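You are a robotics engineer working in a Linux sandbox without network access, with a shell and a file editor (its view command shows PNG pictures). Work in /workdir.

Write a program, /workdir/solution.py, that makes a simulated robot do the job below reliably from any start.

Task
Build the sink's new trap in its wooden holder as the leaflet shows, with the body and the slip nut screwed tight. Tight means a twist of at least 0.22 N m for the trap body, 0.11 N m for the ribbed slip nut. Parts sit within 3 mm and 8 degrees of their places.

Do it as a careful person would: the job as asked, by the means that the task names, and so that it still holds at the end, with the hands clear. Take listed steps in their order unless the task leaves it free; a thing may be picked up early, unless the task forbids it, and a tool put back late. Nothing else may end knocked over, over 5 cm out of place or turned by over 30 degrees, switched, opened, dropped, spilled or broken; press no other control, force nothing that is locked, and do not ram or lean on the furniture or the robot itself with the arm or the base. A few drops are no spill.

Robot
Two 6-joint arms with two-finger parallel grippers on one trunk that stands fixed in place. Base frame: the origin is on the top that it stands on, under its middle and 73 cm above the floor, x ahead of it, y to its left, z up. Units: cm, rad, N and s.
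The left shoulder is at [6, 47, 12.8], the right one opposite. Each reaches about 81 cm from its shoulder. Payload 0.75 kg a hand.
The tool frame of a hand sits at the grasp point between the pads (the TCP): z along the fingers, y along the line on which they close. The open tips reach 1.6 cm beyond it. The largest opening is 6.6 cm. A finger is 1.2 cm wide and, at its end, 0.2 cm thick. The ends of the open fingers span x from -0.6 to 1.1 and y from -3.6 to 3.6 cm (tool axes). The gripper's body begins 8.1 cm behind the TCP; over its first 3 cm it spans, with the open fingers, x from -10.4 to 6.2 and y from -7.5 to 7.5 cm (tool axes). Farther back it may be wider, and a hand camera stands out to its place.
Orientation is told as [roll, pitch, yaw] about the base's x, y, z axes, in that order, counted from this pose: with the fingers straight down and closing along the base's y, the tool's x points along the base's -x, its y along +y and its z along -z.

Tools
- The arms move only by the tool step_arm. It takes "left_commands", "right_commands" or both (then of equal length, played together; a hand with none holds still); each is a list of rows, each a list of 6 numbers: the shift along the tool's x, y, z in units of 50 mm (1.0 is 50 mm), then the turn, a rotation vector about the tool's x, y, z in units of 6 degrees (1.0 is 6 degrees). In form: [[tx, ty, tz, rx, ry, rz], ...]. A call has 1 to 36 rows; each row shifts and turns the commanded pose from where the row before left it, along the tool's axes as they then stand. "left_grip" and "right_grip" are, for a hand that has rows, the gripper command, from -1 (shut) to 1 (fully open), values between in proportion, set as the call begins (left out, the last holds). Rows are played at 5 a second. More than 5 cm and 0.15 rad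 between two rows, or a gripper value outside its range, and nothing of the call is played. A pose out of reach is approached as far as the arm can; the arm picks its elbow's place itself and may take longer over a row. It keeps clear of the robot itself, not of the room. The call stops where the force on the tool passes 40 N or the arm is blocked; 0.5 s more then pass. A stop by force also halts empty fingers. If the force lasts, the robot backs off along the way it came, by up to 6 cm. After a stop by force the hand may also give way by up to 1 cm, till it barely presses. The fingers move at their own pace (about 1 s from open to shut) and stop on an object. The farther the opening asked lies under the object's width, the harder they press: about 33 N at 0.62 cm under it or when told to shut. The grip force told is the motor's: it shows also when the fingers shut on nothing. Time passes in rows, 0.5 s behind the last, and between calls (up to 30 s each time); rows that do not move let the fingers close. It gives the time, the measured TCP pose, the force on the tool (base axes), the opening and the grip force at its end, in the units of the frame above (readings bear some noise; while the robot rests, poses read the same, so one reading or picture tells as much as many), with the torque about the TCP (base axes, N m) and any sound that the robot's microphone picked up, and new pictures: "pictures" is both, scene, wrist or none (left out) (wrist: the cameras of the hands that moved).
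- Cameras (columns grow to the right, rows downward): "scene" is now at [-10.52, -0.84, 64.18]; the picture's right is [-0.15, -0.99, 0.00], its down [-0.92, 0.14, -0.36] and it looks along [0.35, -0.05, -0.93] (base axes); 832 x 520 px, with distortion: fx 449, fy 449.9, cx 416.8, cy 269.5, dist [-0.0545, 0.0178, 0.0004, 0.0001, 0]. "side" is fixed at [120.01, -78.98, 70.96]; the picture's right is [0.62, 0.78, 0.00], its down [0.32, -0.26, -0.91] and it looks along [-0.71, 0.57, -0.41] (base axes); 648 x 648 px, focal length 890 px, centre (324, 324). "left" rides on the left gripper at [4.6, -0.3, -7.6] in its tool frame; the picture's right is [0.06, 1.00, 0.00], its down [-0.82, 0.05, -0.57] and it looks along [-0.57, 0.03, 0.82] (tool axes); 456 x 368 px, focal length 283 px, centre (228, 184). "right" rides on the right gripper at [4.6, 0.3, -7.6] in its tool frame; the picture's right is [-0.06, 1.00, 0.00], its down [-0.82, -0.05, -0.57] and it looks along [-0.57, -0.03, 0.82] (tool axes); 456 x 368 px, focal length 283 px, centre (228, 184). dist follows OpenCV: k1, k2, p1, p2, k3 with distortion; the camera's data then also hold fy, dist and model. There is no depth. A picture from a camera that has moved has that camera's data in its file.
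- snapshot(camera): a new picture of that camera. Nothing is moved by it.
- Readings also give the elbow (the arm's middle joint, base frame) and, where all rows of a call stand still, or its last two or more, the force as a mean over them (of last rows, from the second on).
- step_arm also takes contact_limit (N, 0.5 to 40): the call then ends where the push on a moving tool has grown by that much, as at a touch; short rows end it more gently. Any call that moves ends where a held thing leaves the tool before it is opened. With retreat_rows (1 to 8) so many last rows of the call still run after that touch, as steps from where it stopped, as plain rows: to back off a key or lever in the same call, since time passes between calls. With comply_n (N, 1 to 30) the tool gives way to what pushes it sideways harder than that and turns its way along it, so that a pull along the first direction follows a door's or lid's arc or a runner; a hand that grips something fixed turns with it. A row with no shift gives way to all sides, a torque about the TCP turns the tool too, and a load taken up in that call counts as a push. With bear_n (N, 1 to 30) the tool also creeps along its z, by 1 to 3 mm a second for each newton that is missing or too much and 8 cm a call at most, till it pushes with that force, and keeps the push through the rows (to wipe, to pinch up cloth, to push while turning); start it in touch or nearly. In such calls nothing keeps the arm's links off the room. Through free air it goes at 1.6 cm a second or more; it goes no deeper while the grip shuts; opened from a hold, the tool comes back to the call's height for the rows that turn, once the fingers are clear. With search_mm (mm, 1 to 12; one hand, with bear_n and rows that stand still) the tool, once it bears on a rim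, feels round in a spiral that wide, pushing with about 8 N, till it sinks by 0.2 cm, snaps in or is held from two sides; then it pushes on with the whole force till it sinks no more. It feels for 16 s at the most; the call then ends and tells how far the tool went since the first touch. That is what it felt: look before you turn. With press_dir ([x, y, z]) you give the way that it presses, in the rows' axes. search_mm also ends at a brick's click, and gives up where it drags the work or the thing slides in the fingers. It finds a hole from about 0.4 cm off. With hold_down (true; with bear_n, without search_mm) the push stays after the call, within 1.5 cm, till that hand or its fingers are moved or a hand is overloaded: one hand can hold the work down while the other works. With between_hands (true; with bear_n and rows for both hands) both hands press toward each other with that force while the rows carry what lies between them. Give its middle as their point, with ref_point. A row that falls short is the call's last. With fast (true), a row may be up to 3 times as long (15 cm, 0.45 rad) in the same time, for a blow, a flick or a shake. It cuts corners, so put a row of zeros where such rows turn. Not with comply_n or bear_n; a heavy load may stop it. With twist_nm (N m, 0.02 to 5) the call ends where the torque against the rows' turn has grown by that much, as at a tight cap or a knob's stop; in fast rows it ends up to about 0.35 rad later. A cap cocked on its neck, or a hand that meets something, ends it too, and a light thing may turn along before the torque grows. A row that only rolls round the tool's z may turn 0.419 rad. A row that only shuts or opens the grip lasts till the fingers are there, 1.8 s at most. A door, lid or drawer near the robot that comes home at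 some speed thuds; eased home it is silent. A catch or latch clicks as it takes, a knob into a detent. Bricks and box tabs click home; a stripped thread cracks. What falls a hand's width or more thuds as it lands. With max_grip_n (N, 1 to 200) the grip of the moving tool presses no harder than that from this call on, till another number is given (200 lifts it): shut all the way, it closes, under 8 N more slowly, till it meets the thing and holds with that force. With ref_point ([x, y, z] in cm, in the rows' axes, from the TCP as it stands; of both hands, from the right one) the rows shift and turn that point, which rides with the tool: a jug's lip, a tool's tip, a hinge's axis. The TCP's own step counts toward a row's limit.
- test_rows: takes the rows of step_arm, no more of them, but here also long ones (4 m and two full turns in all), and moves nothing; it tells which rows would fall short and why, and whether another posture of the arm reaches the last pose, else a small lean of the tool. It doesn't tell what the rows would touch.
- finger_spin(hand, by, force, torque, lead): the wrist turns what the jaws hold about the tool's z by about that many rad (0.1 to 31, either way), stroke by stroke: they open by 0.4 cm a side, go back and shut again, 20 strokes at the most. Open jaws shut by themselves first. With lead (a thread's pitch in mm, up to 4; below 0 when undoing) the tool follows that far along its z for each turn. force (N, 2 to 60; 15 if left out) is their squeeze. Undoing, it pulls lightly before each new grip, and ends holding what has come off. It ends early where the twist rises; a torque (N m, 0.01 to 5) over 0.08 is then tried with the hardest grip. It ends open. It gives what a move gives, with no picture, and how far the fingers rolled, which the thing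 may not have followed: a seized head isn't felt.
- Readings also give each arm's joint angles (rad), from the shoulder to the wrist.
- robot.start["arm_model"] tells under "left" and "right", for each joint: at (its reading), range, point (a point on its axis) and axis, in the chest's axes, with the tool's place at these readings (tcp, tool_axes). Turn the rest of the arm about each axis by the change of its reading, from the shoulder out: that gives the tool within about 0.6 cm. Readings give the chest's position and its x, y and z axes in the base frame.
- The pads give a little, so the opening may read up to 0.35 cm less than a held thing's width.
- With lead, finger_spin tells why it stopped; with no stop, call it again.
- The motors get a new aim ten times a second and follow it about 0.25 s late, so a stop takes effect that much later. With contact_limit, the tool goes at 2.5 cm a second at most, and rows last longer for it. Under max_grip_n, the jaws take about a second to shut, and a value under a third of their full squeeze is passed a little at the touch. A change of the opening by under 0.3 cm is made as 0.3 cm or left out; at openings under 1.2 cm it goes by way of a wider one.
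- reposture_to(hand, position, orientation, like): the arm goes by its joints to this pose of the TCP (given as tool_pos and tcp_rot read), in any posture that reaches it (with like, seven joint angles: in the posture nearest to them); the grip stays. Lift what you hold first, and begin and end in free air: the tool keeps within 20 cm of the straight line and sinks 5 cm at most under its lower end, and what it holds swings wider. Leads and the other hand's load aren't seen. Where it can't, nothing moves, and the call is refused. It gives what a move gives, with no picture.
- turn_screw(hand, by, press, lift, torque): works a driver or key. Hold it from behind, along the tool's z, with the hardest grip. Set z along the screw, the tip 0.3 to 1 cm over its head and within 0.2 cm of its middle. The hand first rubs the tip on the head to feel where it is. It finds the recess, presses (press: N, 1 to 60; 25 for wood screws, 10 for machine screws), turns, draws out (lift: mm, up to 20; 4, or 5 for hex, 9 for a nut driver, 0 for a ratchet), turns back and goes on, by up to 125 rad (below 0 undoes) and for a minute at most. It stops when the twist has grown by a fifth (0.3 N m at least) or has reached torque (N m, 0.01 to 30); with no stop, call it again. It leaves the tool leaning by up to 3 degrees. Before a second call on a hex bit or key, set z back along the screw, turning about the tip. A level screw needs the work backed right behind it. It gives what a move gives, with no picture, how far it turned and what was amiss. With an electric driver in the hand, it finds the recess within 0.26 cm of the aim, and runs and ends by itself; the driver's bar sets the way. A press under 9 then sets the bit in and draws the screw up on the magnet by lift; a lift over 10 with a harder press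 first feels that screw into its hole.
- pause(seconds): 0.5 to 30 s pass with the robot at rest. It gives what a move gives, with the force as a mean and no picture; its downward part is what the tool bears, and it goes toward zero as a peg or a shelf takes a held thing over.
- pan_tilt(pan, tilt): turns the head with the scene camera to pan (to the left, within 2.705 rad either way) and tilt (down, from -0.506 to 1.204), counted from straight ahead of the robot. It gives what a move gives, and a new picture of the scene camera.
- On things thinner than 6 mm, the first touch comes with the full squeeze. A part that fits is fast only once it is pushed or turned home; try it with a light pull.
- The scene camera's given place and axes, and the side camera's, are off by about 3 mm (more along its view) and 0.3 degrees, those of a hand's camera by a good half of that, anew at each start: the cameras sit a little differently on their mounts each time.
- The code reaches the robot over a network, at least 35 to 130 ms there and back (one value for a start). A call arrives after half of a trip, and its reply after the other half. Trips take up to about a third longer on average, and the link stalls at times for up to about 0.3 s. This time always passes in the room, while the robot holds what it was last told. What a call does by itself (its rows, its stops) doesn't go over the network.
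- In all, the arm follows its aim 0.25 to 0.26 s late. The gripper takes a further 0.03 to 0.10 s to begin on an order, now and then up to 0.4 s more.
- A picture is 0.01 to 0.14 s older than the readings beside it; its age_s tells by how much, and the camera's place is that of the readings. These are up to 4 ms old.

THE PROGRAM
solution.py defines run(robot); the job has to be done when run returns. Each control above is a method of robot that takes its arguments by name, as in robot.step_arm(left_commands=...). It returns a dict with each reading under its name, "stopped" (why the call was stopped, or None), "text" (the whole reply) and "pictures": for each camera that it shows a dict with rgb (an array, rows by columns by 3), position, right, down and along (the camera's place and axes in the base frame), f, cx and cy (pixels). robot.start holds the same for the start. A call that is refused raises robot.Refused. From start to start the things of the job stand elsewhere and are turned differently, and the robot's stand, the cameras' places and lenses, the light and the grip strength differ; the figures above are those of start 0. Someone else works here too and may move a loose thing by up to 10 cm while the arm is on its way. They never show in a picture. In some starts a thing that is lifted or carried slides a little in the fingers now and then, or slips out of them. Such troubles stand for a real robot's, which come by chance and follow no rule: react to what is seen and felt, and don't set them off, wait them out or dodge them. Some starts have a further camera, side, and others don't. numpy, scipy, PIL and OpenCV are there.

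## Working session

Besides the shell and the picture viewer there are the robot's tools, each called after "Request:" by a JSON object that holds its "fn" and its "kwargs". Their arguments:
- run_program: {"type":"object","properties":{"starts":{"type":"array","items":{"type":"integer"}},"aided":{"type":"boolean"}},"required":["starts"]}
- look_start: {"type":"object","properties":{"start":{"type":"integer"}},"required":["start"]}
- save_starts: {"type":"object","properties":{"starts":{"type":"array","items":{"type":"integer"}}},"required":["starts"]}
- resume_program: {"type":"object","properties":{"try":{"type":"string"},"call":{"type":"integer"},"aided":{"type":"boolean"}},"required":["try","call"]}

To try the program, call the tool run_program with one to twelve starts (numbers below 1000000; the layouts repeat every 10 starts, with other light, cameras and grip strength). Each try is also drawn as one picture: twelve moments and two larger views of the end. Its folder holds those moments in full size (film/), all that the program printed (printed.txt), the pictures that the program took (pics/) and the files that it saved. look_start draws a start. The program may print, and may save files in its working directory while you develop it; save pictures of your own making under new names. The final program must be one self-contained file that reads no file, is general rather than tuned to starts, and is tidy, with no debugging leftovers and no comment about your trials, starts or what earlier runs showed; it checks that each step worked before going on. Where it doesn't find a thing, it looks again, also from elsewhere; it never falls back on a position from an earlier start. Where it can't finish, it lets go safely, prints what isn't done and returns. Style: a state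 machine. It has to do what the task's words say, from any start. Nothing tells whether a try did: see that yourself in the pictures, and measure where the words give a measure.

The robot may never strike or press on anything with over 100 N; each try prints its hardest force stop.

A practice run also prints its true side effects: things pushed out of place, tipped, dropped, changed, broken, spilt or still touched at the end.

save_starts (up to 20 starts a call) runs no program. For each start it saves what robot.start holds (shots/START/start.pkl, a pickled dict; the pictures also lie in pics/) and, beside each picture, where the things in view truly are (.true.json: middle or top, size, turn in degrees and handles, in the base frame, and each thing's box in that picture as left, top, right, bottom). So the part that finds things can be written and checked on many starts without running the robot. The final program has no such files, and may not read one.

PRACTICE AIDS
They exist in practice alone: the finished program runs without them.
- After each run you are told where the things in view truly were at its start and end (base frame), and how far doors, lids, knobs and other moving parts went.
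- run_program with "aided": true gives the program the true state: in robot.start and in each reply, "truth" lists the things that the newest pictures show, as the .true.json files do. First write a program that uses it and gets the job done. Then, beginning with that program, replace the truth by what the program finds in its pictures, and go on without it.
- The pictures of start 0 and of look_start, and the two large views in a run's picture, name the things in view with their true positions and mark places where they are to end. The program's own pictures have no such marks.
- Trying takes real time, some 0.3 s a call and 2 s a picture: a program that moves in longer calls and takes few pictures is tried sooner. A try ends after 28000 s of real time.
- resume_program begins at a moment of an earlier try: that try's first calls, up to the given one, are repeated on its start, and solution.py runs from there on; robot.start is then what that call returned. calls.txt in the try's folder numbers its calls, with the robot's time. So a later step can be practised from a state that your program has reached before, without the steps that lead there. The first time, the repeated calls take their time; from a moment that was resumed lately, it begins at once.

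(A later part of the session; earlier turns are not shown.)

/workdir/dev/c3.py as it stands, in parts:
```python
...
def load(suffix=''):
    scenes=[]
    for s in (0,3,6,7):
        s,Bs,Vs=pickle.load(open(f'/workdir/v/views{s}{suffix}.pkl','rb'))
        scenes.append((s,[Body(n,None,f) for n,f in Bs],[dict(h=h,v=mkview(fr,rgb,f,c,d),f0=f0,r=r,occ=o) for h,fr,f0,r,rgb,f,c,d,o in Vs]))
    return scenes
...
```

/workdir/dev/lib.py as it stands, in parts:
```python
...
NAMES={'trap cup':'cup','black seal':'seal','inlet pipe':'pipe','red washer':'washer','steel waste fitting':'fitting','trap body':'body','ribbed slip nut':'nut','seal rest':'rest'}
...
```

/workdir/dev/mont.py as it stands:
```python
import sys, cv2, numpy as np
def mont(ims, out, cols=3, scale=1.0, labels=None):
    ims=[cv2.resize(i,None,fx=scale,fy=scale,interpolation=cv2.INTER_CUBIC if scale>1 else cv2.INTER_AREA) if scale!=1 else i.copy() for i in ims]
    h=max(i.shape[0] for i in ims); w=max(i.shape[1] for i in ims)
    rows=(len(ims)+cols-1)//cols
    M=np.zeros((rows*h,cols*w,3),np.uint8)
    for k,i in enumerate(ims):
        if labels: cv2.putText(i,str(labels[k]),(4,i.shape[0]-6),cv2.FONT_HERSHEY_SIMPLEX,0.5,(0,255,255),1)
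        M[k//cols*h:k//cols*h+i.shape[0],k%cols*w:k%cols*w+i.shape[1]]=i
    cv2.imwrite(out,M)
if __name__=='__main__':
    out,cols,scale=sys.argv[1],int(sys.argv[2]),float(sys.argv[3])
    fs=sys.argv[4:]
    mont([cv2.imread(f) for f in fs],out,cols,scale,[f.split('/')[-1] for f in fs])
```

```bash
cd /workdir/dev; cat s10_geom.py s30_view.py shapes0.py lib.py base0.py
```

```text
import math

import cv2
import numpy as np
from scipy.spatial import ConvexHull
from scipy.spatial.transform import Rotation

# ---------------------------------------------------------------- geometry
# Lengths are in cm, angles in rad; a pose is a 4 x 4 matrix.

UP = np.array([0.0, 0.0, 1.0])
FINGERS_DOWN = np.diag([-1.0, 1.0, -1.0])


def pose(position=(0.0, 0.0, 0.0), axes=None):
    out = np.eye(4)
    out[:3, 3] = position
    if axes is not None:
        out[:3, :3] = axes
    return out


def turn(vector):
    return Rotation.from_rotvec(vector).as_matrix()


def turn_vector(axes):
    return Rotation.from_matrix(axes).as_rotvec()


def about_z(angle):
    return turn(UP * angle)


def inverse(frame):
    return pose(-frame[:3, :3].T @ frame[:3, 3], frame[:3, :3].T)


def carry(frame, points):
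    return np.asarray(points, float) @ frame[:3, :3].T + frame[:3, 3]


def nudged(frame, twist):
    """The frame shifted by twist[:3] and turned about its own origin by twist[3:]."""
    return pose(frame[:3, 3] + twist[:3], turn(twist[3:]) @ frame[:3, :3])


def twist_between(first, second):
    return np.r_[second[:3, 3] - first[:3, 3], turn_vector(second[:3, :3] @ first[:3, :3].T)]


def wrap(angle, period=2 * math.pi):
    return (angle + period / 2) % period - period / 2


def norm(vector):
    return float(np.linalg.norm(vector))


def unit(vectors):
    return vectors / np.maximum(np.linalg.norm(vectors, axis=-1, keepdims=True), 1e-9)


def heading(frame):
    return math.atan2(frame[1, 0], frame[0, 0])


def lean(frame):
    return math.acos(min(1.0, abs(frame[2, 2])))


def turn_onto(first, second):
    """The least rotation that lays one direction on another."""
    axis = np.cross(first, second)
    return turn(unit(axis) * math.atan2(norm(axis), float(first @ second)))


def circle(count, start=0.0):
    angles = start + np.arange(count) * 2 * math.pi / count
    return np.c_[np.cos(angles), np.sin(angles), np.zeros(count)]


# ---------------------------------------------------------------- shapes
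# A piece gives points on its edges with their tangents, and tells which points it hides from an eye.

SKIN = 0.03


class Round:
    """A turned piece about z: circular edges (r, z), outlined walls (r, z0, z1), tubes (r_in, r_out, z0, z1)."""

    def __init__(self, rims=(), walls=(), tubes=(), frame=None):
        self.rims, self.walls, self.tubes = rims, walls, tubes
        self.frame = np.eye(4) if frame is None else frame

    def edges(self, eye, step):
        eye = carry(inverse(self.frame), eye)
        points, tangents = [np.zeros((0, 3))], [np.zeros((0, 3))]
        for radius, height in self.rims:
            out = circle(max(12, int(2 * math.pi * round(radius, 1) / step)))
            points.append(out * radius + UP * height)
            tangents.append(np.cross(UP, out))
        reach, bearing = math.hypot(eye[0], eye[1]), math.atan2(eye[1], eye[0])
        for radius, low, high in self.walls:
            if reach > 1.15 * radius:
                count = max(2, int(round(high - low, 1) / step))
                heights = low + (high - low) * (np.arange(count) + 0.5) / count
                for side in (-1, 1):
                    foot = circle(1, bearing + side * math.acos(radius / reach)) * radius
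                    points.append(foot + heights[:, None] * UP)
                    tangents.append(np.tile(UP, (count, 1)))
        return carry(self.frame, np.vstack(points)), np.vstack(tangents) @ self.frame[:3, :3].T

    def hides(self, points, eye):
        back = inverse(self.frame)
        points = carry(back, points)
        ray = carry(back, eye) - points
        rise = np.where(np.abs(ray[:, 2]) < 1e-6, 1e-6, ray[:, 2])
        nearest = -(points[:, :2] * ray[:, :2]).sum(1) / np.maximum((ray[:, :2] ** 2).sum(1), 1e-9)
        hidden = np.zeros(len(points), bool)

        def reach(share):
            return np.hypot(points[:, 0] + share * ray[:, 0], points[:, 1] + share * ray[:, 1])

        for inner, outer, low, high in self.tubes:
            a, b = (low + SKIN - points[:, 2]) / rise, (high - SKIN - points[:, 2]) / rise
            first, last = np.maximum(np.minimum(a, b), 0.0), np.minimum(np.maximum(a, b), 1.0)
            hidden |= ((first < last) & (reach(np.clip(nearest, first, last)) < outer - SKIN)
                       & (np.maximum(reach(first), reach(last)) > inner + SKIN))
        return hidden


class Flat:
    """A piece with straight edges (pairs of points) and convex blocks (their corners)."""

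    def __init__(self, lines=(), blocks=()):
        self.lines = [np.array(line, float) for line in lines]
        self.blocks = [np.unique(np.round(ConvexHull(block).equations, 5), axis=0) for block in blocks]

    def edges(self, eye, step):
        points, tangents = [np.zeros((0, 3))], [np.zeros((0, 3))]
        for first, last in self.lines:
            count = max(2, int(round(norm(last - first), 1) / step))
            points.append(first + (last - first) * ((np.arange(count) + 0.5) / count)[:, None])
            tangents.append(np.tile(unit(last - first), (count, 1)))
        return np.vstack(points), np.vstack(tangents)

    def hides(self, points, eye):
        hidden = np.zeros(len(points), bool)
        for planes in self.blocks:
            start = points @ planes[:, :3].T + planes[:, 3] + SKIN
            slope = (eye - points) @ planes[:, :3].T
            share = -start / np.where(np.abs(slope) < 1e-9, 1e-9, slope)
            first = np.where(slope <= -1e-9, share, 0.0).max(1).clip(0.0)
            last = np.where(slope > -1e-9, share, 1.0).min(1).clip(None, 1.0)
            hidden |= first < last
        return hidden


class Torus:
    """A ring of round section that lies on z = 0."""

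    def __init__(self, radius, section):
        self.radius, self.section = radius, section
        self.solid = Round(tubes=[(radius - 0.8 * section, radius + 0.8 * section, 0.4 * section, 1.6 * section)])

    def edges(self, eye, step):
        out = circle(max(12, int(2 * math.pi * round(self.radius, 1) / step)))
        middle, along = out * self.radius + UP * self.section, np.cross(UP, out)
        across = unit(np.cross(along, eye - middle)) * self.section
        return np.vstack([middle + across, middle - across]), np.vstack([along, along])

    def hides(self, points, eye):
        return self.solid.hides(points, eye)


def loop(corners):
    return [(corners[i], corners[(i + 1) % len(corners)]) for i in range(len(corners))]


def hexagon(across_flats, height, start=0.0):
    return circle(6, start) * across_flats / math.sqrt(3) + UP * height


def oblong(length, width, height):
    return np.array([(x * length / 2, y * width / 2, height) for x, y in ((1, 1), (-1, 1), (-1, -1), (1, -1))])


def prism(lower, upper):
    return Flat(loop(lower) + loop(upper) + list(zip(lower, upper)), [np.vstack([lower, upper])])


class Body:
    """A shape (a list of pieces) at a pose."""

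    def __init__(self, name, pieces, frame):
        self.name, self.pieces, self.frame = name, pieces, frame

    def edges(self, eye, step):
        eye = carry(inverse(self.frame), eye)
        found = [piece.edges(eye, step) for piece in self.pieces]
        return np.vstack([points for points, _ in found]), np.vstack([tangents for _, tangents in found])

    def hides(self, points, eye):
        back = inverse(self.frame)
        points, eye = carry(back, points), carry(back, eye)
        return np.any([piece.hides(points, eye) for piece in self.pieces], axis=0)


# ---------------------------------------------------------------- pictures


class View:
    """A picture with its camera; frame holds the picture's right, down and along as columns."""

    def __init__(self, picture):
        left, _, right = np.linalg.svd(np.array([picture["right"], picture["down"], picture["along"]], float).T)
        self.frame = pose(picture["position"], left @ right)
        self.focal = np.array([picture["f"], picture.get("fy", picture["f"])])
        self.centre = np.array([picture["cx"], picture["cy"]]) - 0.5
        self.dist = np.array(picture.get("dist", np.zeros(5)), float)
        self.rgb = np.asarray(picture["rgb"], np.float32)
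        self.size = np.array(self.rgb.shape[1::-1])
        self.smooth = cv2.GaussianBlur(self.rgb, (0, 0), 0.6)
        self.light = cv2.GaussianBlur(255 * (self.rgb / 255) ** 2.2, (0, 0), 0.6)
        self.slopes = None

    @property
    def eye(self):
        return self.frame[:3, 3]

    def project(self, points):
        local = (points - self.eye) @ self.frame[:3, :3]
        flat = (local[..., :2] / np.maximum(local[..., 2:], 1e-3)).clip(-1.6, 1.6)
        if self.dist.any():
            k1, k2, p1, p2, k3 = self.dist
            x, y = flat[..., 0], flat[..., 1]
            rr = x * x + y * y
            gain = 1 + rr * (k1 + rr * (k2 + rr * k3))
            flat = np.stack([x * gain + 2 * p1 * x * y + p2 * (rr + 2 * x * x),
                             y * gain + p1 * (rr + 2 * y * y) + 2 * p2 * x * y], -1)
        return flat * self.focal + self.centre

    def shows(self, points, border=3.0):
        pixels = self.project(points)
        return (((points - self.eye) @ self.frame[:3, 2] > 1.0)
                & (pixels > border).all(-1) & (pixels < self.size - 1 - border).all(-1))

    def on_level(self, pixels, height):
        """Where the rays through these pixels meet a level plane."""
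        matrix = np.array([[self.focal[0], 0, self.centre[0]], [0, self.focal[1], self.centre[1]], [0, 0, 1]])
        flat = cv2.undistortPoints(np.asarray(pixels, np.float64).reshape(-1, 1, 2), matrix, self.dist)[:, 0]
        rays = np.c_[flat, np.ones(len(flat))] @ self.frame[:3, :3].T
        return self.eye + rays * ((height - self.eye[2]) / np.minimum(rays[:, 2], -1e-3))[:, None]

    @staticmethod
    def sample(image, pixels):
        spots = pixels.reshape(-1, 2).astype(np.float32)
        padded = np.zeros((-(-max(len(spots), 1) // 1024) * 1024, 2), np.float32)
        padded[:len(spots)] = spots
        values = cv2.remap(image, padded.reshape(-1, 1024, 2), None, cv2.INTER_LINEAR, borderMode=cv2.BORDER_REPLICATE)
        return values.reshape((-1,) + image.shape[2:])[:len(spots)].reshape(pixels.shape[:-1] + image.shape[2:])

    def slope_field(self):
        """Edge strength (0 to 1) times the cosine and sine of twice the edge normal's angle, a little spread."""
        if self.slopes is None:
            dx = cv2.Sobel(self.smooth, cv2.CV_32F, 1, 0) / 8
            dy = cv2.Sobel(self.smooth, cv2.CV_32F, 0, 1) / 8
            field = np.dstack([(dx * dx - dy * dy).sum(2), 2 * (dx * dy).sum(2)])
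            power = np.linalg.norm(field, axis=2, keepdims=True)
            self.slopes = cv2.GaussianBlur(field / (power + 50.0), (0, 0), 0.8)
        return self.slopes

    def outline(self, body, others=(), spacing=4.0):
        """The body's edge points in sight: points and tangents in its own frame."""
        step = spacing * norm(body.frame[:3, 3] + 2 * body.frame[:3, 2] - self.eye) / self.focal[0]
        points, tangents = body.edges(self.eye, step)
        world = carry(body.frame, points)
        along = tangents @ body.frame[:3, :3].T
        keep = self.shows(world) & (np.abs((unit(world - self.eye) * along).sum(1)) < 0.96)
        for other in [body] + [other for other in others if other is not body]:
            if keep.any():
                keep[keep] = ~other.hides(world[keep], self.eye)
        return points[keep], tangents[keep]

    def trace(self, frame, points, tangents):
        """Pixels and picture normals of edge points given in a body's frame."""
        pixels = self.project(carry(frame, points))
        along = unit(self.project(carry(frame, points + 0.01 * tangents)) - pixels)
        return pixels, np.stack([along[..., 1], -along[..., 0]], -1)

    def match(self, pixels, normals):
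        """How well edges of these directions lie at these pixels, as a mean over the last but one axis."""
        field = self.sample(self.slope_field(), pixels)
        fit = (field[..., 0] * (normals[..., 0] ** 2 - normals[..., 1] ** 2)
               + field[..., 1] * 2 * normals[..., 0] * normals[..., 1])
        return (fit * ((pixels > 0) & (pixels < self.size - 1)).all(-1)).mean(-1)

    def find_edges(self, pixels, normals, reach):
        """For each pixel the offset along its normal to the likeliest edge, and that edge's weight."""
        offsets = np.arange(-reach - 1.5, reach + 1.75, 0.5)
        along = np.stack([-normals[:, 1], normals[:, 0]], -1)
        spots = pixels[:, None] + offsets[None, :, None] * normals[:, None]
        rows = [self.sample(self.light, spots + side * along[:, None]) for side in (-1.2, 0.0, 1.2)]
        profile = sum(rows) / 3
        across = np.linalg.norm(profile[:, 4:] - profile[:, :-4], axis=2) / 2
        sideways = np.linalg.norm(rows[2] - rows[0], axis=2)[:, 2:-2] / 2.4
        before, here, after = across[:, :-2], across[:, 1:-1], across[:, 2:]
        places = offsets[3:-3] + 0.25 * (after - before) / np.maximum(2 * here - before - after, 1e-3)
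        gain = 2.2 * ((profile[:, 3:-3].mean(2) + 1.0) / 255) ** 0.545
        strength = here / gain
        weights = strength ** 2 / (strength ** 2 + 25.0)
        weights *= (here >= before) & (here > after) & (strength > 2.0) & (sideways[:, 1:-1] < 0.5 * here + gain)
        best = np.argmax(weights * np.exp(-0.5 * (places.clip(-99, 99) / (0.6 * reach)) ** 2), axis=1)
        index = np.arange(len(pixels))
        return np.where(weights[index, best] > 0, places[index, best], 0.0), weights[index, best]

    def pull(self, points, normals):
        """How far along its normal each point's pixel goes for a shift of the point."""
        pixels = self.project(points)
        return np.stack([((self.project(points + 1e-3 * axis) - pixels) * normals).sum(1) for axis in np.eye(3)], 1) * 1e3


DIM=dict(
 cup_ri=2.05,cup_ro=2.42,cup_h=6.0,cup_R=2.9,cup_zs=4.65,cup_zc=2.4,cup_af=4.0,cup_zh=1.55,cup_zf=2.2,cup_ch=0.12,
 body_ri=1.62,body_ro=2.0,body_h=6.8,body_R=2.85,body_zs=4.5,body_rs=2.55,body_zt=4.75,body_sr=1.2,body_sz=2.9,body_sl=5.35,body_zb=0.0,
 pipe_ri=1.36,pipe_ro=1.55,pipe_h=7.5,pipe_rb=1.45,pipe_rt=1.52,
 wash_ri=1.65,wash_ro=2.0,wash_h=0.8,wash_rb=2.0,
 nut_ri=1.65,nut_ro=2.48,nut_h=2.4,nut_R=2.5,nut_rb=2.45,
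 fit_R=2.8,fit_z=3.65,fit_r2=2.15,fit_r3=1.9,fit_h=3.9,fit_z3=3.8,fit_rs=1.25,fit_zs=1.5,fit_rm=1.9,fit_zm=2.9,
 seal_R=2.65,seal_r=0.2,
 h_l=14.0,h_w=11.0,h_t=0.5,h_af=8.0,h_z=1.9,h_pf=4.2,h_sx=6.0,h_sy=4.5,h_sr=0.4,h_sz=0.55,h_pz=0.5,h_pi=4.2,h_zi=1.85,
 rest_l=8.5,rest_w=2.8,rest_h=1.2)
def shapes(d):
    from types import SimpleNamespace
    d=SimpleNamespace(**d)
    S={}
    lo,hi=hexagon(d.cup_af,d.cup_ch),hexagon(d.cup_af,d.cup_zh)
    S['cup']=[Round(rims=[(d.cup_ri,d.cup_h),(d.cup_ro,d.cup_h),(d.cup_R,d.cup_zs),(d.cup_R,d.cup_zc)],walls=[(d.cup_R,d.cup_zc,d.cup_zs)],
        tubes=[(d.cup_ri,d.cup_ro,d.cup_zs-0.1,d.cup_h),(d.cup_ri,d.cup_R,d.cup_zc,d.cup_zs),(0,2.55,2.0,d.cup_zc+0.1),(0,2.2,d.cup_zh,2.1)]),
        Flat(loop(lo)+list(zip(lo,hi)),[np.vstack([lo,hi])])]
    S['body']=[Round(rims=[(d.body_ri,d.body_h),(d.body_ro,d.body_h),(d.body_R,d.body_zs),(d.body_R,d.body_zb),(d.body_rs,d.body_zt)],walls=[(d.body_R,0,d.body_zs)],
        tubes=[(d.body_ri,d.body_ro,d.body_zs,d.body_h),(1.3,d.body_R,0,d.body_zs),(1.3,d.body_rs,0,d.body_zt)]),
        Round(rims=[(d.body_sr,d.body_sl)],walls=[(d.body_sr,2.9,d.body_sl)],tubes=[(0,d.body_sr,2.0,d.body_sl)],frame=pose((0,0,d.body_sz),turn([0,math.pi/2,0])))]
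    S['pipe']=[Round(rims=[(d.pipe_ri,d.pipe_h),(d.pipe_rt,d.pipe_h),(d.pipe_rb,0.0)],walls=[(d.pipe_ro,0.2,d.pipe_h)],tubes=[(d.pipe_ri,d.pipe_rt,0.2,d.pipe_h),(d.pipe_ri-0.1,d.pipe_rb,0,1)])]
    S['washer']=[Round(rims=[(d.wash_ri,d.wash_h),(d.wash_ro,d.wash_h),(d.wash_rb,0),(d.wash_ri,0)],tubes=[(d.wash_ri,min(d.wash_ro,d.wash_rb),0,d.wash_h)])]
    S['nut']=[Round(rims=[(d.nut_ri,d.nut_h),(d.nut_ro,d.nut_h),(d.nut_rb,0)],walls=[(d.nut_R,0,d.nut_h)],tubes=[(d.nut_ri,min(d.nut_ro,d.nut_rb),0,d.nut_h)])]
    S['fitting']=[Round(rims=[(d.fit_R,d.fit_z),(d.fit_r2,d.fit_h),(d.fit_r3,d.fit_z3),(d.fit_rs,0),(d.fit_rm,d.fit_zs)],walls=[(d.fit_rs,0,d.fit_zs),(d.fit_rm,d.fit_zs,d.fit_zm)],
        tubes=[(0,d.fit_rs,0,d.fit_zs+.1),(0,d.fit_rm,d.fit_zs,d.fit_z),(0,2.3,3.25,d.fit_z),(0,d.fit_R,d.fit_z-0.06,d.fit_z+0.04)])]
    S['seal']=[Torus(d.seal_R,d.seal_r)]
    S['rest']=[prism(oblong(d.rest_w,d.rest_l,0),oblong(d.rest_w,d.rest_l,d.rest_h))]
    s=math.pi/2
    ol,oh,il,ih=hexagon(d.h_af,d.h_t,s),hexagon(d.h_af,d.h_z,s),hexagon(d.h_pi,d.h_t,s),hexagon(d.h_pf,d.h_z,s); im=hexagon(d.h_pi,d.h_zi,s)
    pl,ph=oblong(d.h_l,d.h_w,0),oblong(d.h_l,d.h_w,d.h_t)
    S['holder']=[Flat(loop(pl)+loop(ph)+loop(ol)+loop(oh)+loop(ih)+loop(im)+loop(il),[np.vstack([pl,ph])]+[np.array([k[j] for k in (ol,oh,il,ih,im) for j in (i,(i+1)%6)]) for i in range(6)])]
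    S['holder']+=[Round(rims=[(d.h_sr,d.h_sz)],frame=pose(c)) for c in oblong(2*d.h_sx,2*d.h_sy,0)]
    return S
def fingers(width,pad=0.15):
    out=[]
    for s in (-1,1):
        y0=width/2-pad
        pts=[(x,s*(y0+dy),1.6+pad) for x in (-0.6-pad,0.6+pad) for dy in (0,0.25+2*pad)]
        pts+=[(x,s*(y0+dy),-4.5) for x in (-2.3-pad,2.3+pad) for dy in (0,3.3+2*pad)]
        out.append(np.array(pts))
    return [Flat([],out)]
import pickle,sys,json
for f in ['s10_geom','s30_view','shapes0']: exec(open('/workdir/dev/'+f+'.py').read())
from mont import mont
NAMES={'trap cup':'cup','black seal':'seal','inlet pipe':'pipe','red washer':'washer','steel waste fitting':'fitting','trap body':'body','ribbed slip nut':'nut','seal rest':'rest'}
def true_frame(t):
    c=np.array(t['centre'],float); a=math.radians(t['yaw'])
    c[2]=t['foot_top_z'][0]
    if t['name']=='trap body': c[:2]-=1.25*np.array([math.cos(a),math.sin(a)])
    return pose(c,about_z(a))
def tool_frame(r,h): return pose(r[h+'_tool_pos'],Rotation.from_euler('xyz',r[h+'_tcp_rot']).as_matrix()@FINGERS_DOWN)
def draw(v,bodies,occ=(),sc=3,box=None,spacing=4):
    im=cv2.resize(v.rgb[:,:,::-1].astype(np.uint8),None,fx=sc,fy=sc,interpolation=cv2.INTER_CUBIC)
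    for b in bodies:
        P,T=v.outline(b,list(bodies)+list(occ),spacing)
        if not len(P): continue
        px,n=v.trace(b.frame,P,T); o,w=v.find_edges(px,n,2.0)
        for p,oo,ww in zip(px,o,w):
            col=(0,255,0) if ww>0 and abs(oo)<0.7 else (0,0,255)
            cv2.circle(im,(int((p[0]+.5)*sc*16-8),int((p[1]+.5)*sc*16-8)),14,col,-1,cv2.LINE_AA,4)
    if box is not None: im=im[box[1]*sc:box[3]*sc,box[0]*sc:box[2]*sc]
    return im
import pickle, math, time
import numpy as np
from scipy.spatial.transform import Rotation as Rot
R0 = np.diag([-1.0, 1.0, -1.0])
def rpy2R(r): return Rot.from_euler('xyz', r).as_matrix() @ R0
def R2rpy(R): return Rot.from_matrix(R @ R0).as_euler('xyz')
LOG=[]
def keep(tag, r):
    LOG.append((tag, {k:v for k,v in r.items() if k!='arm_model' or tag=='start'}))
    return r
def dump():
    pickle.dump(LOG, open('log.pkl','wb'))
class Arm:
    def __init__(s, robot, h):
        s.robot, s.h = robot, h
        s.p = np.array(robot.start[h+'_tool_pos'], float); s.R = rpy2R(robot.start[h+'_tcp_rot'])
    def rows(s, p, R, step=3.0, astep=0.12):
        p=np.array(p,float)
        rv = Rot.from_matrix(s.R.T @ R).as_rotvec()
        n = max(1, int(math.ceil(np.linalg.norm(p-s.p)/step)), int(math.ceil(np.linalg.norm(rv)/astep)))
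        out=[]; Rc=s.R
        for i in range(n):
            d = Rc.T @ (p-s.p)/n
            out.append(list(d/5)+list(rv/n/math.radians(6)))
            Rc = Rc @ Rot.from_rotvec(rv/n).as_matrix()
        return [[float(x) for x in r] for r in out]
    def go(s, p, R=None, tag='', still=1, step=3.0, astep=0.12, grip=None, **kw):
        R = s.R if R is None else R
        rows = s.rows(p,R,step,astep)+[[0.0]*6]*still
        while rows:
            part, rows = rows[:36], rows[36:]
            a={s.h+'_commands':part}
            if grip is not None: a[s.h+'_grip']=grip
            k=dict(kw)
            if rows: k.pop('pictures',None)
            r = s.robot.step_arm(**a, **k)
        s.p=np.array(p,float); s.R=R
        say(tag, s.h, 'cmd', np.round(s.p,2), np.round(R2rpy(R),3), 'got', r[s.h+'_tool_pos'], r[s.h+'_tcp_rot'], 'F', r[s.h+'_wrist_force'], 'w', r[s.h+'_width'], 'stop', r['stopped'])
        r['cmd']=(s.h,s.p.copy(),s.R.copy())
        return keep(tag, r)
_f=open('log.txt','w')
def say(*a): print(*a,file=_f,flush=True)
```

```bash
cd /workdir/dev; cat c2.py c5.py c7.py c8.py t2.py t4.py mont.py; ls /workdir/start0/pics /workdir/shots/0 /workdir/shots/0/pics; cat /workdir/shots/0/pics/*scene*.true.json | head -c 3000
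```

```text
from lib import *
import time
S=shapes(DIM)
def measure(v,b,allb,reach,spacing=4):
    P,T=v.outline(b,allb,spacing)
    if len(P)<8: return None
    px,n=v.trace(b.frame,P,T); o,w=v.find_edges(px,n,reach)
    return P,T,px,n,o,w
def fitcam(v,B,occ,free=(),reaches=(6,4,3,2,2,1.5),sig=(1,1,1,.06,.06,.06)):
    f0=v.frame.copy()
    for reach in reaches:
        m=6+3*len(free); H=np.zeros((m,m)); g=np.zeros(m); rows=[];tot=0;good=0
        for b in B:
            M=measure(v,b,B+occ,reach)
            if M is None: continue
            P,T,px,n,o,w=M; W=carry(b.frame,P); G=v.pull(W,n)
            J=np.zeros((len(P),m)); J[:,:3]=-G; J[:,3:6]=-np.cross(W-v.eye,G)
            if b in free:
                k=6+3*free.index(b); J[:,k:k+2]=G[:,:2]; J[:,k+2]=np.cross(W-b.frame[:3,3],G)[:,2]
            rows.append((J,o,w)); tot+=len(P); good+=((w>0)&(abs(o)<0.8)).sum()
        if not rows: return 0,0,None
        J,o,w=[np.concatenate(x) for x in zip(*rows)]
        x=np.zeros(m); pri=np.r_[1/np.array(sig)**2,np.ones(m-6)]; x0=np.r_[twist_between(v.frame,f0),np.zeros(m-6)]
        for it in range(4):
            r=o-J@x; ww=w/(1+(r/(0.3*reach))**2)**2
            H=J.T@(J*ww[:,None])+np.diag(pri); x=np.linalg.solve(H,J.T@(ww*o)+pri*x0)
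        v.frame=nudged(v.frame,x[:6])
        for i,b in enumerate(free): b.frame=nudged(b.frame,np.r_[x[6+3*i:8+3*i],0,0,0,x[8+3*i]])
    return good/tot,tot,np.linalg.inv(H)[:6,:6]
def coarse(v,B,occ):
    f0=v.frame.copy(); best=(-1,None)
    PT=[(b,)+v.outline(b,B+occ,8) for b in B]; PT=[x for x in PT if len(x[1])]
    if not PT: return
    W=np.vstack([carry(b.frame,P) for b,P,T in PT]); TW=np.vstack([T@b.frame[:3,:3].T for b,P,T in PT])
    px,n=v.trace(np.eye(4),W,TW)
    Jx=[]
    for k in range(3):
        v.frame=nudged(f0,np.r_[0,0,0,f0[:3,k]*0.01]); Jx.append((v.project(W)-px)/0.01)
    v.frame=f0
    a=np.arange(-0.13,0.131,0.008); G=np.array([(x,y,z) for x in a for y in a for z in np.arange(-0.06,0.061,0.02)])
    sc=v.match(px+np.einsum('gk,knd->gnd',G,np.array(Jx)).astype(np.float32),n)
    v.frame=nudged(f0,np.r_[0,0,0,f0[:3,:3]@G[np.argmax(sc)]])
def find_holder(v):
    c=v.smooth; m=((c[...,0]>1.25*c[...,1]*0.95)&(c[...,1]>1.25*c[...,2])).astype(np.uint8)
    n,lab,st,cen=cv2.connectedComponentsWithStats(m)
    best=None
    for i in range(1,n):
        p=v.on_level([cen[i]],1.0)[0]
        if 0<p[0]<28 and abs(p[1])<20 and (best is None or st[i,4]>best[0]): best=(st[i,4],p)
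    return best[1]*[1,1,0]
if __name__=='__main__':
    DIM.update(json.load(open('dim.json'))); S=shapes(DIM)
    out=[]
    for s in (0,3,6,7):
        L=pickle.load(open(f'/workdir/runs/005_start{s}/log.pkl','rb'))
        TT={}
        for tag,r in L:
            for t in r.get('truth',[]):
                if t['name'] in NAMES: TT[NAMES[t['name']]]=t
        B=[Body(n,S[n],true_frame(t)) for n,t in TT.items()]
        v=View(dict(L)['scene']['pictures']['scene']); f0=v.frame.copy()
        print(s,'scene',fitcam(v,B,[],sig=(.3,.3,.3,.005,.005,.005))[:2],np.round(twist_between(f0,v.frame),4))
        Hd=Body('holder',S['holder'],pose({0:(9,-10,0),3:(16,5,0),6:(9,10,0),7:(14,-5,0)}[s],about_z(math.pi/2))); B.append(Hd)
        print(fitcam(v,B,[],free=[Hd],reaches=(2,2,1.5),sig=(.01,.01,.01,.0001,.0001,.0001))[:2],Hd.frame[:3,3],heading(Hd.frame))
        views=[('scene',v,None,None,[])]
        for tag,r in L:
            if tag!='v': continue
            h=r['cmd'][0]; v=View(r['pictures'][h]); f0=v.frame.copy(); T=tool_frame(r,h)
            mount=inverse(T)@f0
            occ=[Body('f',fingers(6.6,0.3),T)]
            coarse(v,B,occ); 
            for k in range(2):
                occ[0].frame=v.frame@inverse(mount)
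                q,tot,C=fitcam(v,B,occ)
            occ[0].frame=v.frame@inverse(mount)
            if q>0.55: views.append((h,v,f0,{k:x for k,x in r.items() if k!='pictures'},occ))
            v.slopes=None
            out.append((s,h,round(float(q),2),tot))
        pickle.dump((s,[(b.name,b.frame) for b in B],[(h,v.frame,f0,r,v.rgb.astype(np.uint8),v.focal,v.centre,v.dist,[o.frame for o in occ]) for h,v,f0,r,occ in views]),open(f'/workdir/v/views{s}.pkl','wb'))
        print([o[2] for o in out if o[0]==s])
from c3 import *
np.set_printoptions(suppress=True,linewidth=200,precision=3)
scenes=load('b')
def chain(model,q):
    T=np.eye(4); ax=[];pt=[]
    for i in (0,1,3,4,5,6):
        a=unit(np.array(model['axis'][i],float)); p=np.array(model['point'][i])+[0,0,12.8]
        ax.append(T[:3,:3]@a); pt.append(carry(T,p))
        R=turn(a*(q[i]-model['at'][i])); T=T@pose(p-R@p,R)
    return np.array(ax),np.array(pt),T@pose(np.array(model['tcp'])+[0,0,12.8],np.array(model['tool_axes']).T)
if __name__=='__main__':
  for s,Bs,Vs in scenes:
    L=pickle.load(open(f'/workdir/runs/005_start{s}/log.pkl','rb')); AM=L[0][1]['arm_model']
    for h in ('left','right'):
        E=[];Js=[];Cs=[];X=[];mounts=[];fk=[]
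        for d in Vs:
            if d['h']!=h: continue
            r=d['r']; C=r['C']*0.3**2
            T=tool_frame(r,h); M=inverse(T)@d['f0']; mounts.append(np.r_[M[:3,3],turn_vector(M[:3,:3])])
            if np.sqrt(np.diag(C))[3:].max()>0.004: continue
            q=r[h+'_joint angles']; ax,pt,F=chain(AM[h],q); fk.append(twist_between(F,T))
            e=twist_between(d['f0'],d['v'].frame); c=d['f0'][:3,3]
            J=np.hstack([np.cross(ax,c-pt),ax]).T
            R=T[:3,:3]; Jm=np.block([[R,np.zeros((3,3))],[np.zeros((3,3)),R]])
            E.append(e); Js.append((J,Jm,c)); Cs.append(C); X.append((q,r['cmd'],T,r[h+'_wrist_force'],r[h+'_ft_torque']))
        E=np.array(E); sc=np.array([10]*3+[57.3]*3)
        print(s,h,len(E),'mean mm/deg',E.mean(0)*sc,'sd',E.std(0)*sc); 
        if s==0: print('   mount',np.mean(mounts,0),np.std(mounts,0),'fk',np.mean(fk,0),np.std(fk,0))
        for name,build,pr in [('joint+mount',lambda J,Jm,c:np.hstack([J,Jm]),[.05]*6+[.2]*3+[.004]*3)]:
            A=[build(*j) for j in Js]; W=[np.linalg.inv(C+np.diag([.1]*3+[.004]*3)**2) for C in Cs]
            x=np.linalg.solve(sum(a.T@w@a for a,w in zip(A,W))+np.diag(1/np.array(pr)**2),sum(a.T@w@e for a,w,e in zip(A,W,E)))
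            res=np.array([e-a@x for a,e in zip(A,E)])
            print('   ',name,'q deg',x[:6]*57.3,'mount',x[6:12]*sc,'res',res.std(0)*sc)
            dq=np.array([np.linalg.solve(j[0],r) for j,r in zip(Js,res)])*57.3
            print('    res as joints',dq.std(0))
            if s==3:
                for k in range(len(dq)): print('       ',dq[k],np.array(X[k][0])[[0,1,3,4,5,6]], (Js[k][0].T@np.r_[np.array(X[k][3])/100,X[k][4]]).round(2))
from lib import *
from scipy.optimize import least_squares
np.set_printoptions(suppress=True,linewidth=200,precision=3)
def lines(p,w):
    a,b,b2,g,t,t2=p; out=[]
    for s in(-1,1):
        y=w/2+g
        out+=[[(a-0.1,s*y,1.6),(b+0.1,s*y,1.6)],[(b,s*y,1.6),(b2,s*y,-1.5)],[(a,s*(y+t),1.6),(a+(b-b2)*2.6/3.1,s*(y+t2),-1.0)]]
    P=[];T=[]
    for (u,v),n in zip(np.array(out),[8,20,16]*2):
        P.append(u+(v-u)*((np.arange(n)+.5)/n)[:,None]); T.append(np.tile(unit(v-u),(n,1)))
    return np.vstack(P),np.vstack(T)
D=[];Ms={'left':[],'right':[]}
for s in range(50):
    r=pickle.load(open(f'/workdir/shots/{s}/start.pkl','rb'))
    for h in Ms:
        v=View(r['pictures'][h]); M=inverse(tool_frame(r,h))@v.frame; Ms[h].append(M); D.append([h,v,r[h+'_width']])
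NOM={h:pose(np.mean([m[:3,3] for m in Ms[h]],0),Rotation.from_matrix([m[:3,:3] for m in Ms[h]]).mean().as_matrix()) for h in Ms}
for h in Ms: print(h,NOM[h][:3,3],turn_vector(NOM[h][:3,:3]),np.std([m[:3,3] for m in Ms[h]],0),np.std([turn_vector(m[:3,:3]@NOM[h][:3,:3].T) for m in Ms[h]],0))
p=np.array([0.9,-0.25,-0.8,0.03,0.15,1.2])
v=D[0][1]; v.frame=NOM['left'].copy()
def res(x):
    q=np.r_[x[0],x[1],x[2],x[3],0.15,x[4]]; v.frame=NOM['left'].copy(); v.frame[:3,3]+=x[5:8]; P,T=lines(q,6.6); px=v.project(P); out=[]
    for (i,j),(a,b) in zip([(0,8),(8,28),(28,44),(44,52),(52,72),(72,88)],[((137,117),(141,141)),((141,141),(53,367)),((137,117),(0,152)),((330,128),(323,151)),((323,151),(403,367)),((330,128),(456,170))]):
        a,b=np.array(a,float),np.array(b,float); d=unit(b-a); out+=list((px[[i,j-1]]-a)@[d[1],-d[0]])
    return np.r_[out,x[5:8]*3,(x[3]-0.03)*30]
x=least_squares(res,[0.9,-0.25,-0.8,0.03,1.2,0,0,0]).x; print(x,res(x)); p=np.r_[x[:4],0.15,x[4]]
for d,k in zip(D,range(100)):
    h,v,w=d; v.frame=NOM[h].copy(); d.append(Ms[h][k//2][:3,3]-NOM[h][:3,3])
for it,reach in enumerate((0,6,4,3,2,1.5,1.5)):
    A=np.zeros((6,6));bb=np.zeros(6);loc=[]
    for h,v,w,_ in D:
        P,T=lines(p,w)
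        if it==0:
            g=np.arange(-.5,.51,.05); G=np.array([(x,y,z) for x in g for y in g for z in g[::2]])
            px,n=v.trace(np.eye(4),P,T); sc=v.match(v.project(P[None]-G[:,None]),n); v.frame[:3,3]+=G[np.argmax(sc)]; continue
        px,n=v.trace(np.eye(4),P,T); o,wt=v.find_edges(px,n,reach); G=v.pull(P,n); wt=wt/(1+(o/(0.4*reach))**2)**2
        Jp=np.stack([((lines(p+1e-4*e,w)[0]-P)*G).sum(1)/1e-4 for e in np.eye(6)],1); Jc=-G
        x0=NOM[h][:3,3]-v.eye; pri=np.eye(3)*0.3**2/0.15**2
        Hc=Jc.T@(Jc*wt[:,None])+pri; gc=Jc.T@(wt*o)+pri@x0; B=Jp.T@(Jc*wt[:,None])
        A+=Jp.T@(Jp*wt[:,None])-B@np.linalg.solve(Hc,B.T); bb+=Jp.T@(wt*o)-B@np.linalg.solve(Hc,gc); loc.append((Hc,gc,B,np.mean((wt>0.1)&(abs(o)<0.7))))
    if it==0: continue
    dp=np.linalg.solve(A+np.diag([1e-2]*4+[1e9,1e-2]),bb); p+=dp
    for (h,v,w,_),(Hc,gc,B,q) in zip(D,loc): v.frame[:3,3]+=np.linalg.solve(Hc,gc-B.T@dp)
    print(p,np.percentile([l[3] for l in loc],[0,10,50]))
for h in Ms:
    e=np.array([d[1].eye-NOM[h][:3,3] for d in D if d[0]==h]); g=np.array([d[3] for d in D if d[0]==h]); print(h,e.mean(0),e.std(0),np.abs(e).max(0),[np.corrcoef(e[:,i],g[:,i])[0,1].round(2) for i in range(3)])
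    print(e[[0,3,6,7]])
print(np.sqrt(np.diag(np.linalg.inv(loc[0][0])))*0.3)
from c5 import *
def ik(model,T,q):
    q=np.array(q,float)
    for i in range(6):
        ax,pt,F=chain(model,q); J=np.hstack([np.cross(ax,F[:3,3]-pt),ax]).T
        q[[0,1,3,4,5,6]]+=np.linalg.solve(J,twist_between(F,T))
    return q
for s in (0,3,6,7):
    L=pickle.load(open(f'/workdir/runs/005_start{s}/log.pkl','rb')); AM=L[0][1]['arm_model']
    for k,h in enumerate(('left','right')):
        prev=None;X=[];Y=[]
        for tag,r in L:
            if 'cmd' not in r or r['cmd'][0]!=h: continue
            q=np.array(r[h+'_joint angles']); qc=ik(AM[h],pose(r['cmd'][1],r['cmd'][2]),q)
            if prev is not None: X.append(qc-prev); Y.append(qc-q)
            prev=qc
        X=np.array(X)[:,[0,1,3,4,5,6]];Y=np.array(Y)[:,[0,1,3,4,5,6]]
        print(s,h,' | '.join('%5.1f(%3.1f) %5.1f(%3.1f)'%tuple(f(Y[m,j]*1000) if m.any() else np.nan for m in (X[:,j]>0.03,X[:,j]<-0.03) for f in (np.mean,np.std)) for j in range(6)), Y[:,3].mean().round(4))
def Ry(a): return Rot.from_rotvec([0,a,0]).as_matrix()
def settle(A,p,R,tag,**kw):
    p=np.array(p,float)
    r=A.go(p,R,tag=tag)
    for i in range(2):
        r=A.go(A.p+0.8*(p-np.array(r[A.h+'_tool_pos'])),R,tag=tag+'_c')
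    return A.go(A.p,R,tag=tag+'_p',still=0,**kw)
def run(robot):
    keep('start', robot.start)
    A={'left':Arm(robot,'left'), 'right':Arm(robot,'right')}
    T={t['name']:t for t in robot.start['truth']}
    try:
        home={'left':([22,30,22],rpy2R([0,0,-1.0])),'right':([22,-30,22],rpy2R([0,0,1.0]))}
        for h in A: A[h].go(*home[h])
        for name,h,z,yaw in [('trap cup','right',6.6,1.2),('trap body','right',7.0,1.2),('inlet pipe','right',7.5,1.2),('ribbed slip nut','left',2.8,-1.2),('steel waste fitting','left',4.3,-1.2),('red washer','left',2.0,-1.2)]:
            o='left' if h=='right' else 'right'; sg=1 if o=='left' else -1
            a,b=A[h],A[o]
            c=T[name]['centre']; R=rpy2R([0,0,yaw])
            a.go([c[0],c[1],16],R,tag=name+' above',grip=1.0)
            settle(a,[c[0],c[1],z+4],R,name+' pre',pictures='wrist')
            settle(a,[c[0],c[1],z],R,name+' at',pictures='wrist')
            pz=a.p.copy()
            a.go(a.p,R,tag=name+' grip',grip=-1.0,still=5,max_grip_n=12,pictures='wrist')
            a.go([c[0],c[1],20],R,tag=name+' up',pictures='wrist')
            a.go([25,-sg*4,20],rpy2R([0,0,0]),tag=name+' show')
            zc=20-z+T[name]['size'][2]/2
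            Rb=rpy2R([0,0,-sg*math.pi/2])
            b.go([25,sg*16,zc+2],Rb@Ry(-0.96),tag='obs0')
            b.go([25,sg*1.5,zc],Rb@Ry(-0.96),tag=name+' side',pictures='wrist')
            b.go([25,sg*4,zc],Rb@Ry(-0.96),tag='obs1')
            b.go([25,sg*1.5,zc-4],Rb@Ry(-1.5),tag=name+' below',pictures='wrist')
            a.go([25,-sg*4,20],rpy2R([-sg*-0.6,0,0]),tag=name+' tilt')
            keep(name+' under',robot.snapshot(camera=o))
            a.go([25,-sg*4,20],rpy2R([0,0,0]),tag=name+' back')
            b.go([25,sg*16,zc+2],Rb@Ry(-0.96),tag='obs0')
            b.go(*home[o])
            a.go([c[0],c[1],20],R,tag=name+' up')
            a.go(pz+[0,0,1],R,tag=name+' dn')
            a.go(pz-[0,0,0.3],R,tag=name+' dn',step=0.5)
            a.go(a.p,R,tag=name+' open',grip=1.0,still=5)
            a.go([c[0],c[1],20],R,tag=name+' up')
            a.go(*home[h])
    finally:
        dump()
def run(robot):
    keep('start', robot.start)
    a=Arm(robot,'right')
    R=rpy2R([0,0,1.3]); p0=np.array([16,-2,16.])
    def show(t,r):
        print('%-8s'%t,'cmd',np.round((a.p-p0)*10,1),'got',np.round((np.array(r['right_tool_pos'])-p0)*10,1),'cam',np.round((np.array(r['right_tcp_rot'])-[0,0,1.3])*1000),r['right_wrist_force'],r['time'],file=_g)
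    _g=open('fine.txt','w')
    a.go([20,-20,20],R); show('arrive',a.go(p0,R))
    for i in range(2): show('pause',robot.pause(seconds=2))
    show('still',a.go(a.p,R,still=0))
    for ax in range(3):
        for d in (1,1,1,1,-1,-1,-1,-1,-1,-1,-1,-1,1,1,1,1):
            e=np.zeros(3); e[ax]=d*0.1
            show('xyz'[ax]+str(d),a.go(a.p+e,R,still=0))
    for tgt in ([0,0,0],[.1,0,0],[.1,.1,0],[0,.1,0],[0,0,0],[0,0,.1]):
        rows=[]; cur=a.p
        for k,amp in enumerate((0.6,-0.5,0.4,-0.3,0.2,-0.1,0)):
            nx=p0+tgt+amp*np.array([1,0.5,1]); rows.append([float(x) for x in R.T@(nx-cur)/5]+[0,0,0]); cur=nx
        a.p=cur; show('dither',robot.step_arm(right_commands=rows))
    print(robot.test_rows(right_commands=a.rows([16,25,16],R,step=100,astep=10))['text'],file=_g)
    r=robot.test_rows(right_commands=a.rows([4,-5,8],R,step=100,astep=10));print({k:v for k,v in r.items()},file=_g)
    _g.close()
import sys, cv2, numpy as np
def mont(ims, out, cols=3, scale=1.0, labels=None):
    ims=[cv2.resize(i,None,fx=scale,fy=scale,interpolation=cv2.INTER_CUBIC if scale>1 else cv2.INTER_AREA) if scale!=1 else i.copy() for i in ims]
    h=max(i.shape[0] for i in ims); w=max(i.shape[1] for i in ims)
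    rows=(len(ims)+cols-1)//cols
    M=np.zeros((rows*h,cols*w,3),np.uint8)
    for k,i in enumerate(ims):
        if labels: cv2.putText(i,str(labels[k]),(4,i.shape[0]-6),cv2.FONT_HERSHEY_SIMPLEX,0.5,(0,255,255),1)
        M[k//cols*h:k//cols*h+i.shape[0],k%cols*w:k%cols*w+i.shape[1]]=i
    cv2.imwrite(out,M)
if __name__=='__main__':
    out,cols,scale=sys.argv[1],int(sys.argv[2]),float(sys.argv[3])
    fs=sys.argv[4:]
    mont([cv2.imread(f) for f in fs],out,cols,scale,[f.split('/')[-1] for f in fs])
/workdir/shots/0:
pics
start.pkl

/workdir/shots/0/pics:
000_left.json
000_left.png
000_left.true.json
000_right.json
000_right.png
000_right.true.json
000_scene.json
000_scene.png
000_scene.true.json
000_side.json
000_side.png
000_side.true.json

/workdir/start0/pics:
000_left.json
000_left.png
000_right.json
000_right.png
000_scene.json
000_scene.png
000_side.json
000_side.png
{"time_s": 0.0, "things": [{"name": "trap cup", "centre": [21.3, -7.7, 3.0], "size": [5.8, 5.8, 6.0], "yaw": -168.0, "tilt": 0, "foot_top_z": [0.0, 6.0], "box": [411, 190, 449, 235]}, {"name": "black seal", "centre": [-4.6, -18.8, 1.4], "size": [5.7, 5.7, 0.4], "yaw": 80.0, "tilt": 0, "foot_top_z": [1.2, 1.6], "box": [516, 352, 559, 396]}, {"name": "inlet pipe", "centre": [6.2, -20.0, 3.8], "size": [3.1, 3.1, 7.5], "yaw": -115.0, "tilt": 0, "foot_top_z": [0.0, 7.5], "box": [515, 275, 550, 312]}, {"name": "red washer", "centre": [19.6, 4.9, 0.4], "size": [4.0, 4.0, 0.8], "yaw": -85.0, "tilt": 0, "foot_top_z": [0.0, 0.8], "box": [337, 229, 364, 255]}, {"name": "steel waste fitting", "centre": [16.3, 13.8, 2.0], "size": [5.6, 5.6, 3.9], "yaw": -174.0, "tilt": 0, "foot_top_z": [0.0, 3.9], "box": [270, 243, 309, 279]}, {"name": "trap body", "centre": [20.0, -24.9, 3.4], "size": [8.2, 5.7, 6.8], "yaw": -121.0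, "tilt": 0, "foot_top_z": [0.0, 6.8], "box": [509, 179, 569, 229]}, {"name": "ribbed slip nut", "centre": [22.0, 22.8, 1.2], "size": [5.1, 5.1, 2.4], "yaw": 107.0, "tilt": 0, "foot_top_z": [0.0, 2.4], "box": [215, 223, 253, 259]}]}
```

View /workdir/start0/pics/000_scene.png

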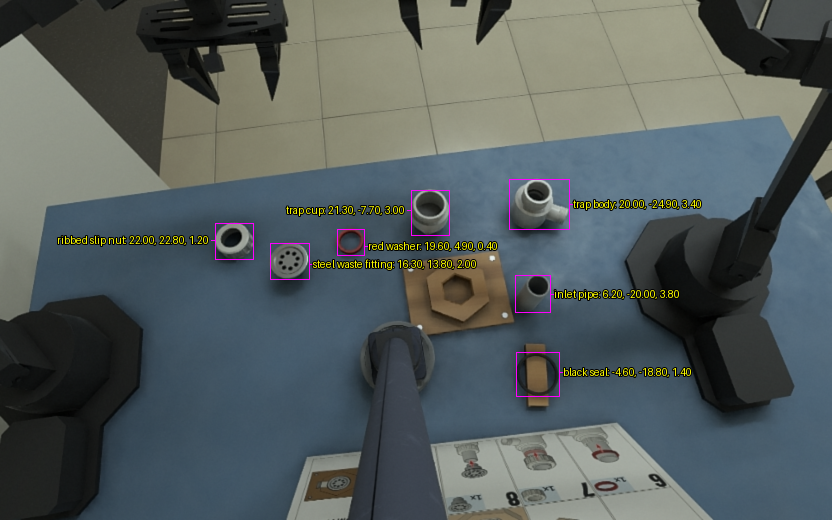

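```bash
cd /workdir/dev; cat > l1.py <<'E'
from lib import *
import glob
H={0:(9,-10),1:(17,3),2:(11,10),3:(16,5),4:(11,0),5:(15,5),6:(9,10),7:(14,-5),8:(15,-6),9:(15,-5)}
for s in range(10):
    T={}
    for k in range(s,50,10):
        for f in glob.glob(f'/workdir/shots/{k}/pics/*.true.json'):
            for t in json.load(open(f))['things']:
                if k==s or t['name'] not in T: T[t['name']]=t
    d=lambda p:'(%d/%d)'%(math.hypot(p[0]-6,p[1]-47),math.hypot(p[0]-6,p[1]+47))
    print(s,'H',H[s],d(H[s]),' '.join('%s %.0f,%.0f%s'%(NAMES.get(n,n)[:4],*t['centre'][:2],d(t['centre'])) for n,t in sorted(T.items()) if n in NAMES and n!='seal rest'))
r=pickle.load(open('/workdir/shots/0/start.pkl','rb')); print(r.keys()); print(r['arm_model']['right'])
L=pickle.load(open('/workdir/runs/005_start0/log.pkl','rb')); print(L[5][1]['text']); print(L[5][1].keys())
E
python3 l1.py; tail -5 /workdir/runs/008_start7/fine.txt
```

```text
0 H (9, -10) (57/37) seal -5,-19(66/30) pipe 6,-20(67/27) wash 20,5(44/53) nut 22,23(29/71) fitt 16,14(34/61) body 20,-25(73/26) cup 21,-8(56/42)
1 H (17, 3) (45/51) seal 16,28(21/75) pipe 15,14(33/62) wash 10,-10(57/37) nut 19,-15(63/34) fitt 7,-18(65/28) body 27,45(21/94) cup 4,12(35/58)
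2 H (11, 10) (37/57) seal 20,34(19/81) pipe 23,-8(57/42) wash 3,22(25/69) nut 4,-23(69/24) fitt 16,-29(76/20) body 4,31(16/77) cup 22,21(29/70)
3 H (16, 5) (43/52) seal 15,22(26/69) pipe 28,-4(55/48) wash 4,-23(70/24) nut 19,-28(76/23) fitt 7,8(38/55) body 30,12(42/63) cup 10,32(15/79)
4 H (11, 0) (47/47) seal 10,25(22/72) pipe 0,-10(57/37) wash 23,-21(70/30) nut 2,-31(78/16) fitt 13,-16(63/31) body -3,13(35/60) cup 8,11(36/57)
5 H (15, 5) (42/52) seal 20,22(28/70) pipe 26,11(40/61) wash 4,9(38/55) nut 20,-19(67/31) fitt 5,-18(64/29) body -1,20(27/67) cup 10,22(25/68)
6 H (9, 10) (37/57) seal 5,-11(58/35) pipe 14,34(15/81) wash 12,22(25/69) nut 23,5(45/55) fitt 23,22(30/71) body 20,-18(66/31) cup 23,-8(57/42)
7 H (14, -5) (52/42) seal 15,-29(76/20) pipe 17,-19(67/29) wash 28,-1(52/51) nut 6,27(19/74) fitt 24,19(33/68) body 1,-13(60/34) cup 25,-28(77/26)
8 H (15, -6) (53/41) seal 31,8(46/60) pipe 25,-16(65/36) wash 19,-23(71/27) nut 25,-40(89/20) fitt 29,-25(75/31) body 7,23(23/70) cup 3,-22(68/25)
9 H (15, -5) (52/42) seal 5,-26(72/21) pipe 19,20(29/68) wash 8,23(24/70) nut 28,11(42/62) fitt 30,-8(59/46) body 31,-46(96/25) cup 25,-25(74/28)
dict_keys(['stopped', 'text', 'time', 'left_tool_pos', 'left_tcp_rot', 'left_wrist_force', 'left_ft_torque', 'left_width', 'left_grasp_force', 'left_joint angles', 'left_elbow', 'right_tool_pos', 'right_tcp_rot', 'right_wrist_force', 'right_ft_torque', 'right_width', 'right_grasp_force', 'right_joint angles', 'right_elbow', 'chest position', 'chest axes', 'head pan, tilt', 'pictures', 'arm_model'])
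{'at': [0.91508, 0.35291, 0.0, 0.99711, 0.00157, 1.81444, 0.90722], 'range': [[-3.05433, 3.05433], [-1.81514, 1.22173], [0.0, 0.0], [0.03491, 3.10669], [-3.05433, 3.05433], [-1.8326, 2.19911], [-3.05433, 3.05433]], 'point': [[6.0, -47.0, -4.8], [6.0, -47.0, 0.0], [6.0, -47.0, 0.0], [15.73, -34.35, 26.1], [27.63, -18.89, 30.48], [33.58, -11.16, 32.67], [33.42, -11.33, 22.2]], 'axis': [[0.0, 0.0, 1.0], [-0.7926, 0.6098, 0.0], [0.0, 0.0, 0.0], [-0.7926, 0.6098, 0.0], [0.595, 0.7733, 0.2191], [-0.7928, 0.6095, 0.0015], [-0.0151, -0.0172, -0.9997]], 'slides': [False, False, False, False, False, False, False], 'tcp': [33.28, -11.5, 12.7], 'tool_axes': [[-0.9999, -0.0072, 0.0144], [-0.0074, 0.9998, -0.017], [-0.0143, -0.0172, -0.9998]]}
taken
dict_keys(['stopped', 'text', 'taken', 'truth', 'pictures'])
dither   cmd [0. 1. 0.] got [ 1.4 -0.4 -2.4] cam [-14.   7.  -1.] [0.0, -2.4, -0.8] 57.9
dither   cmd [0. 0. 0.] got [ 1.2 -1.4 -4.5] cam [-14.  10.  -1.] [1.2, 0.2, -1.2] 59.9
dither   cmd [0. 0. 1.] got [ 0.7 -0.7 -2.7] cam [-14.   9.  -1.] [1.3, 2.1, 0.8] 61.9
right hand would fall short: row 1 (row 1: the arm is stretched; short by 17.2 cm and 0.0 rad; no clear posture reaches the last pose from here)
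{'stopped': None, 'text': "right hand would fall short: row 1 (row 1: the arm would meet the robot's body; short by 2.7 cm and 0.0 rad; no clear posture reaches the last pose from here; it does with the tool turned by [0.14, 0.506, 0.017] rad about the base axes)", 'right hand would fall short': "row 1 (row 1: the arm would meet the robot's body; short by 2.7 cm and 0.0 rad; no clear posture reaches the last pose from here; it does with the tool turned by [0.14, 0.506, 0.017] rad about the base axes)", 'pictures': {}}
```

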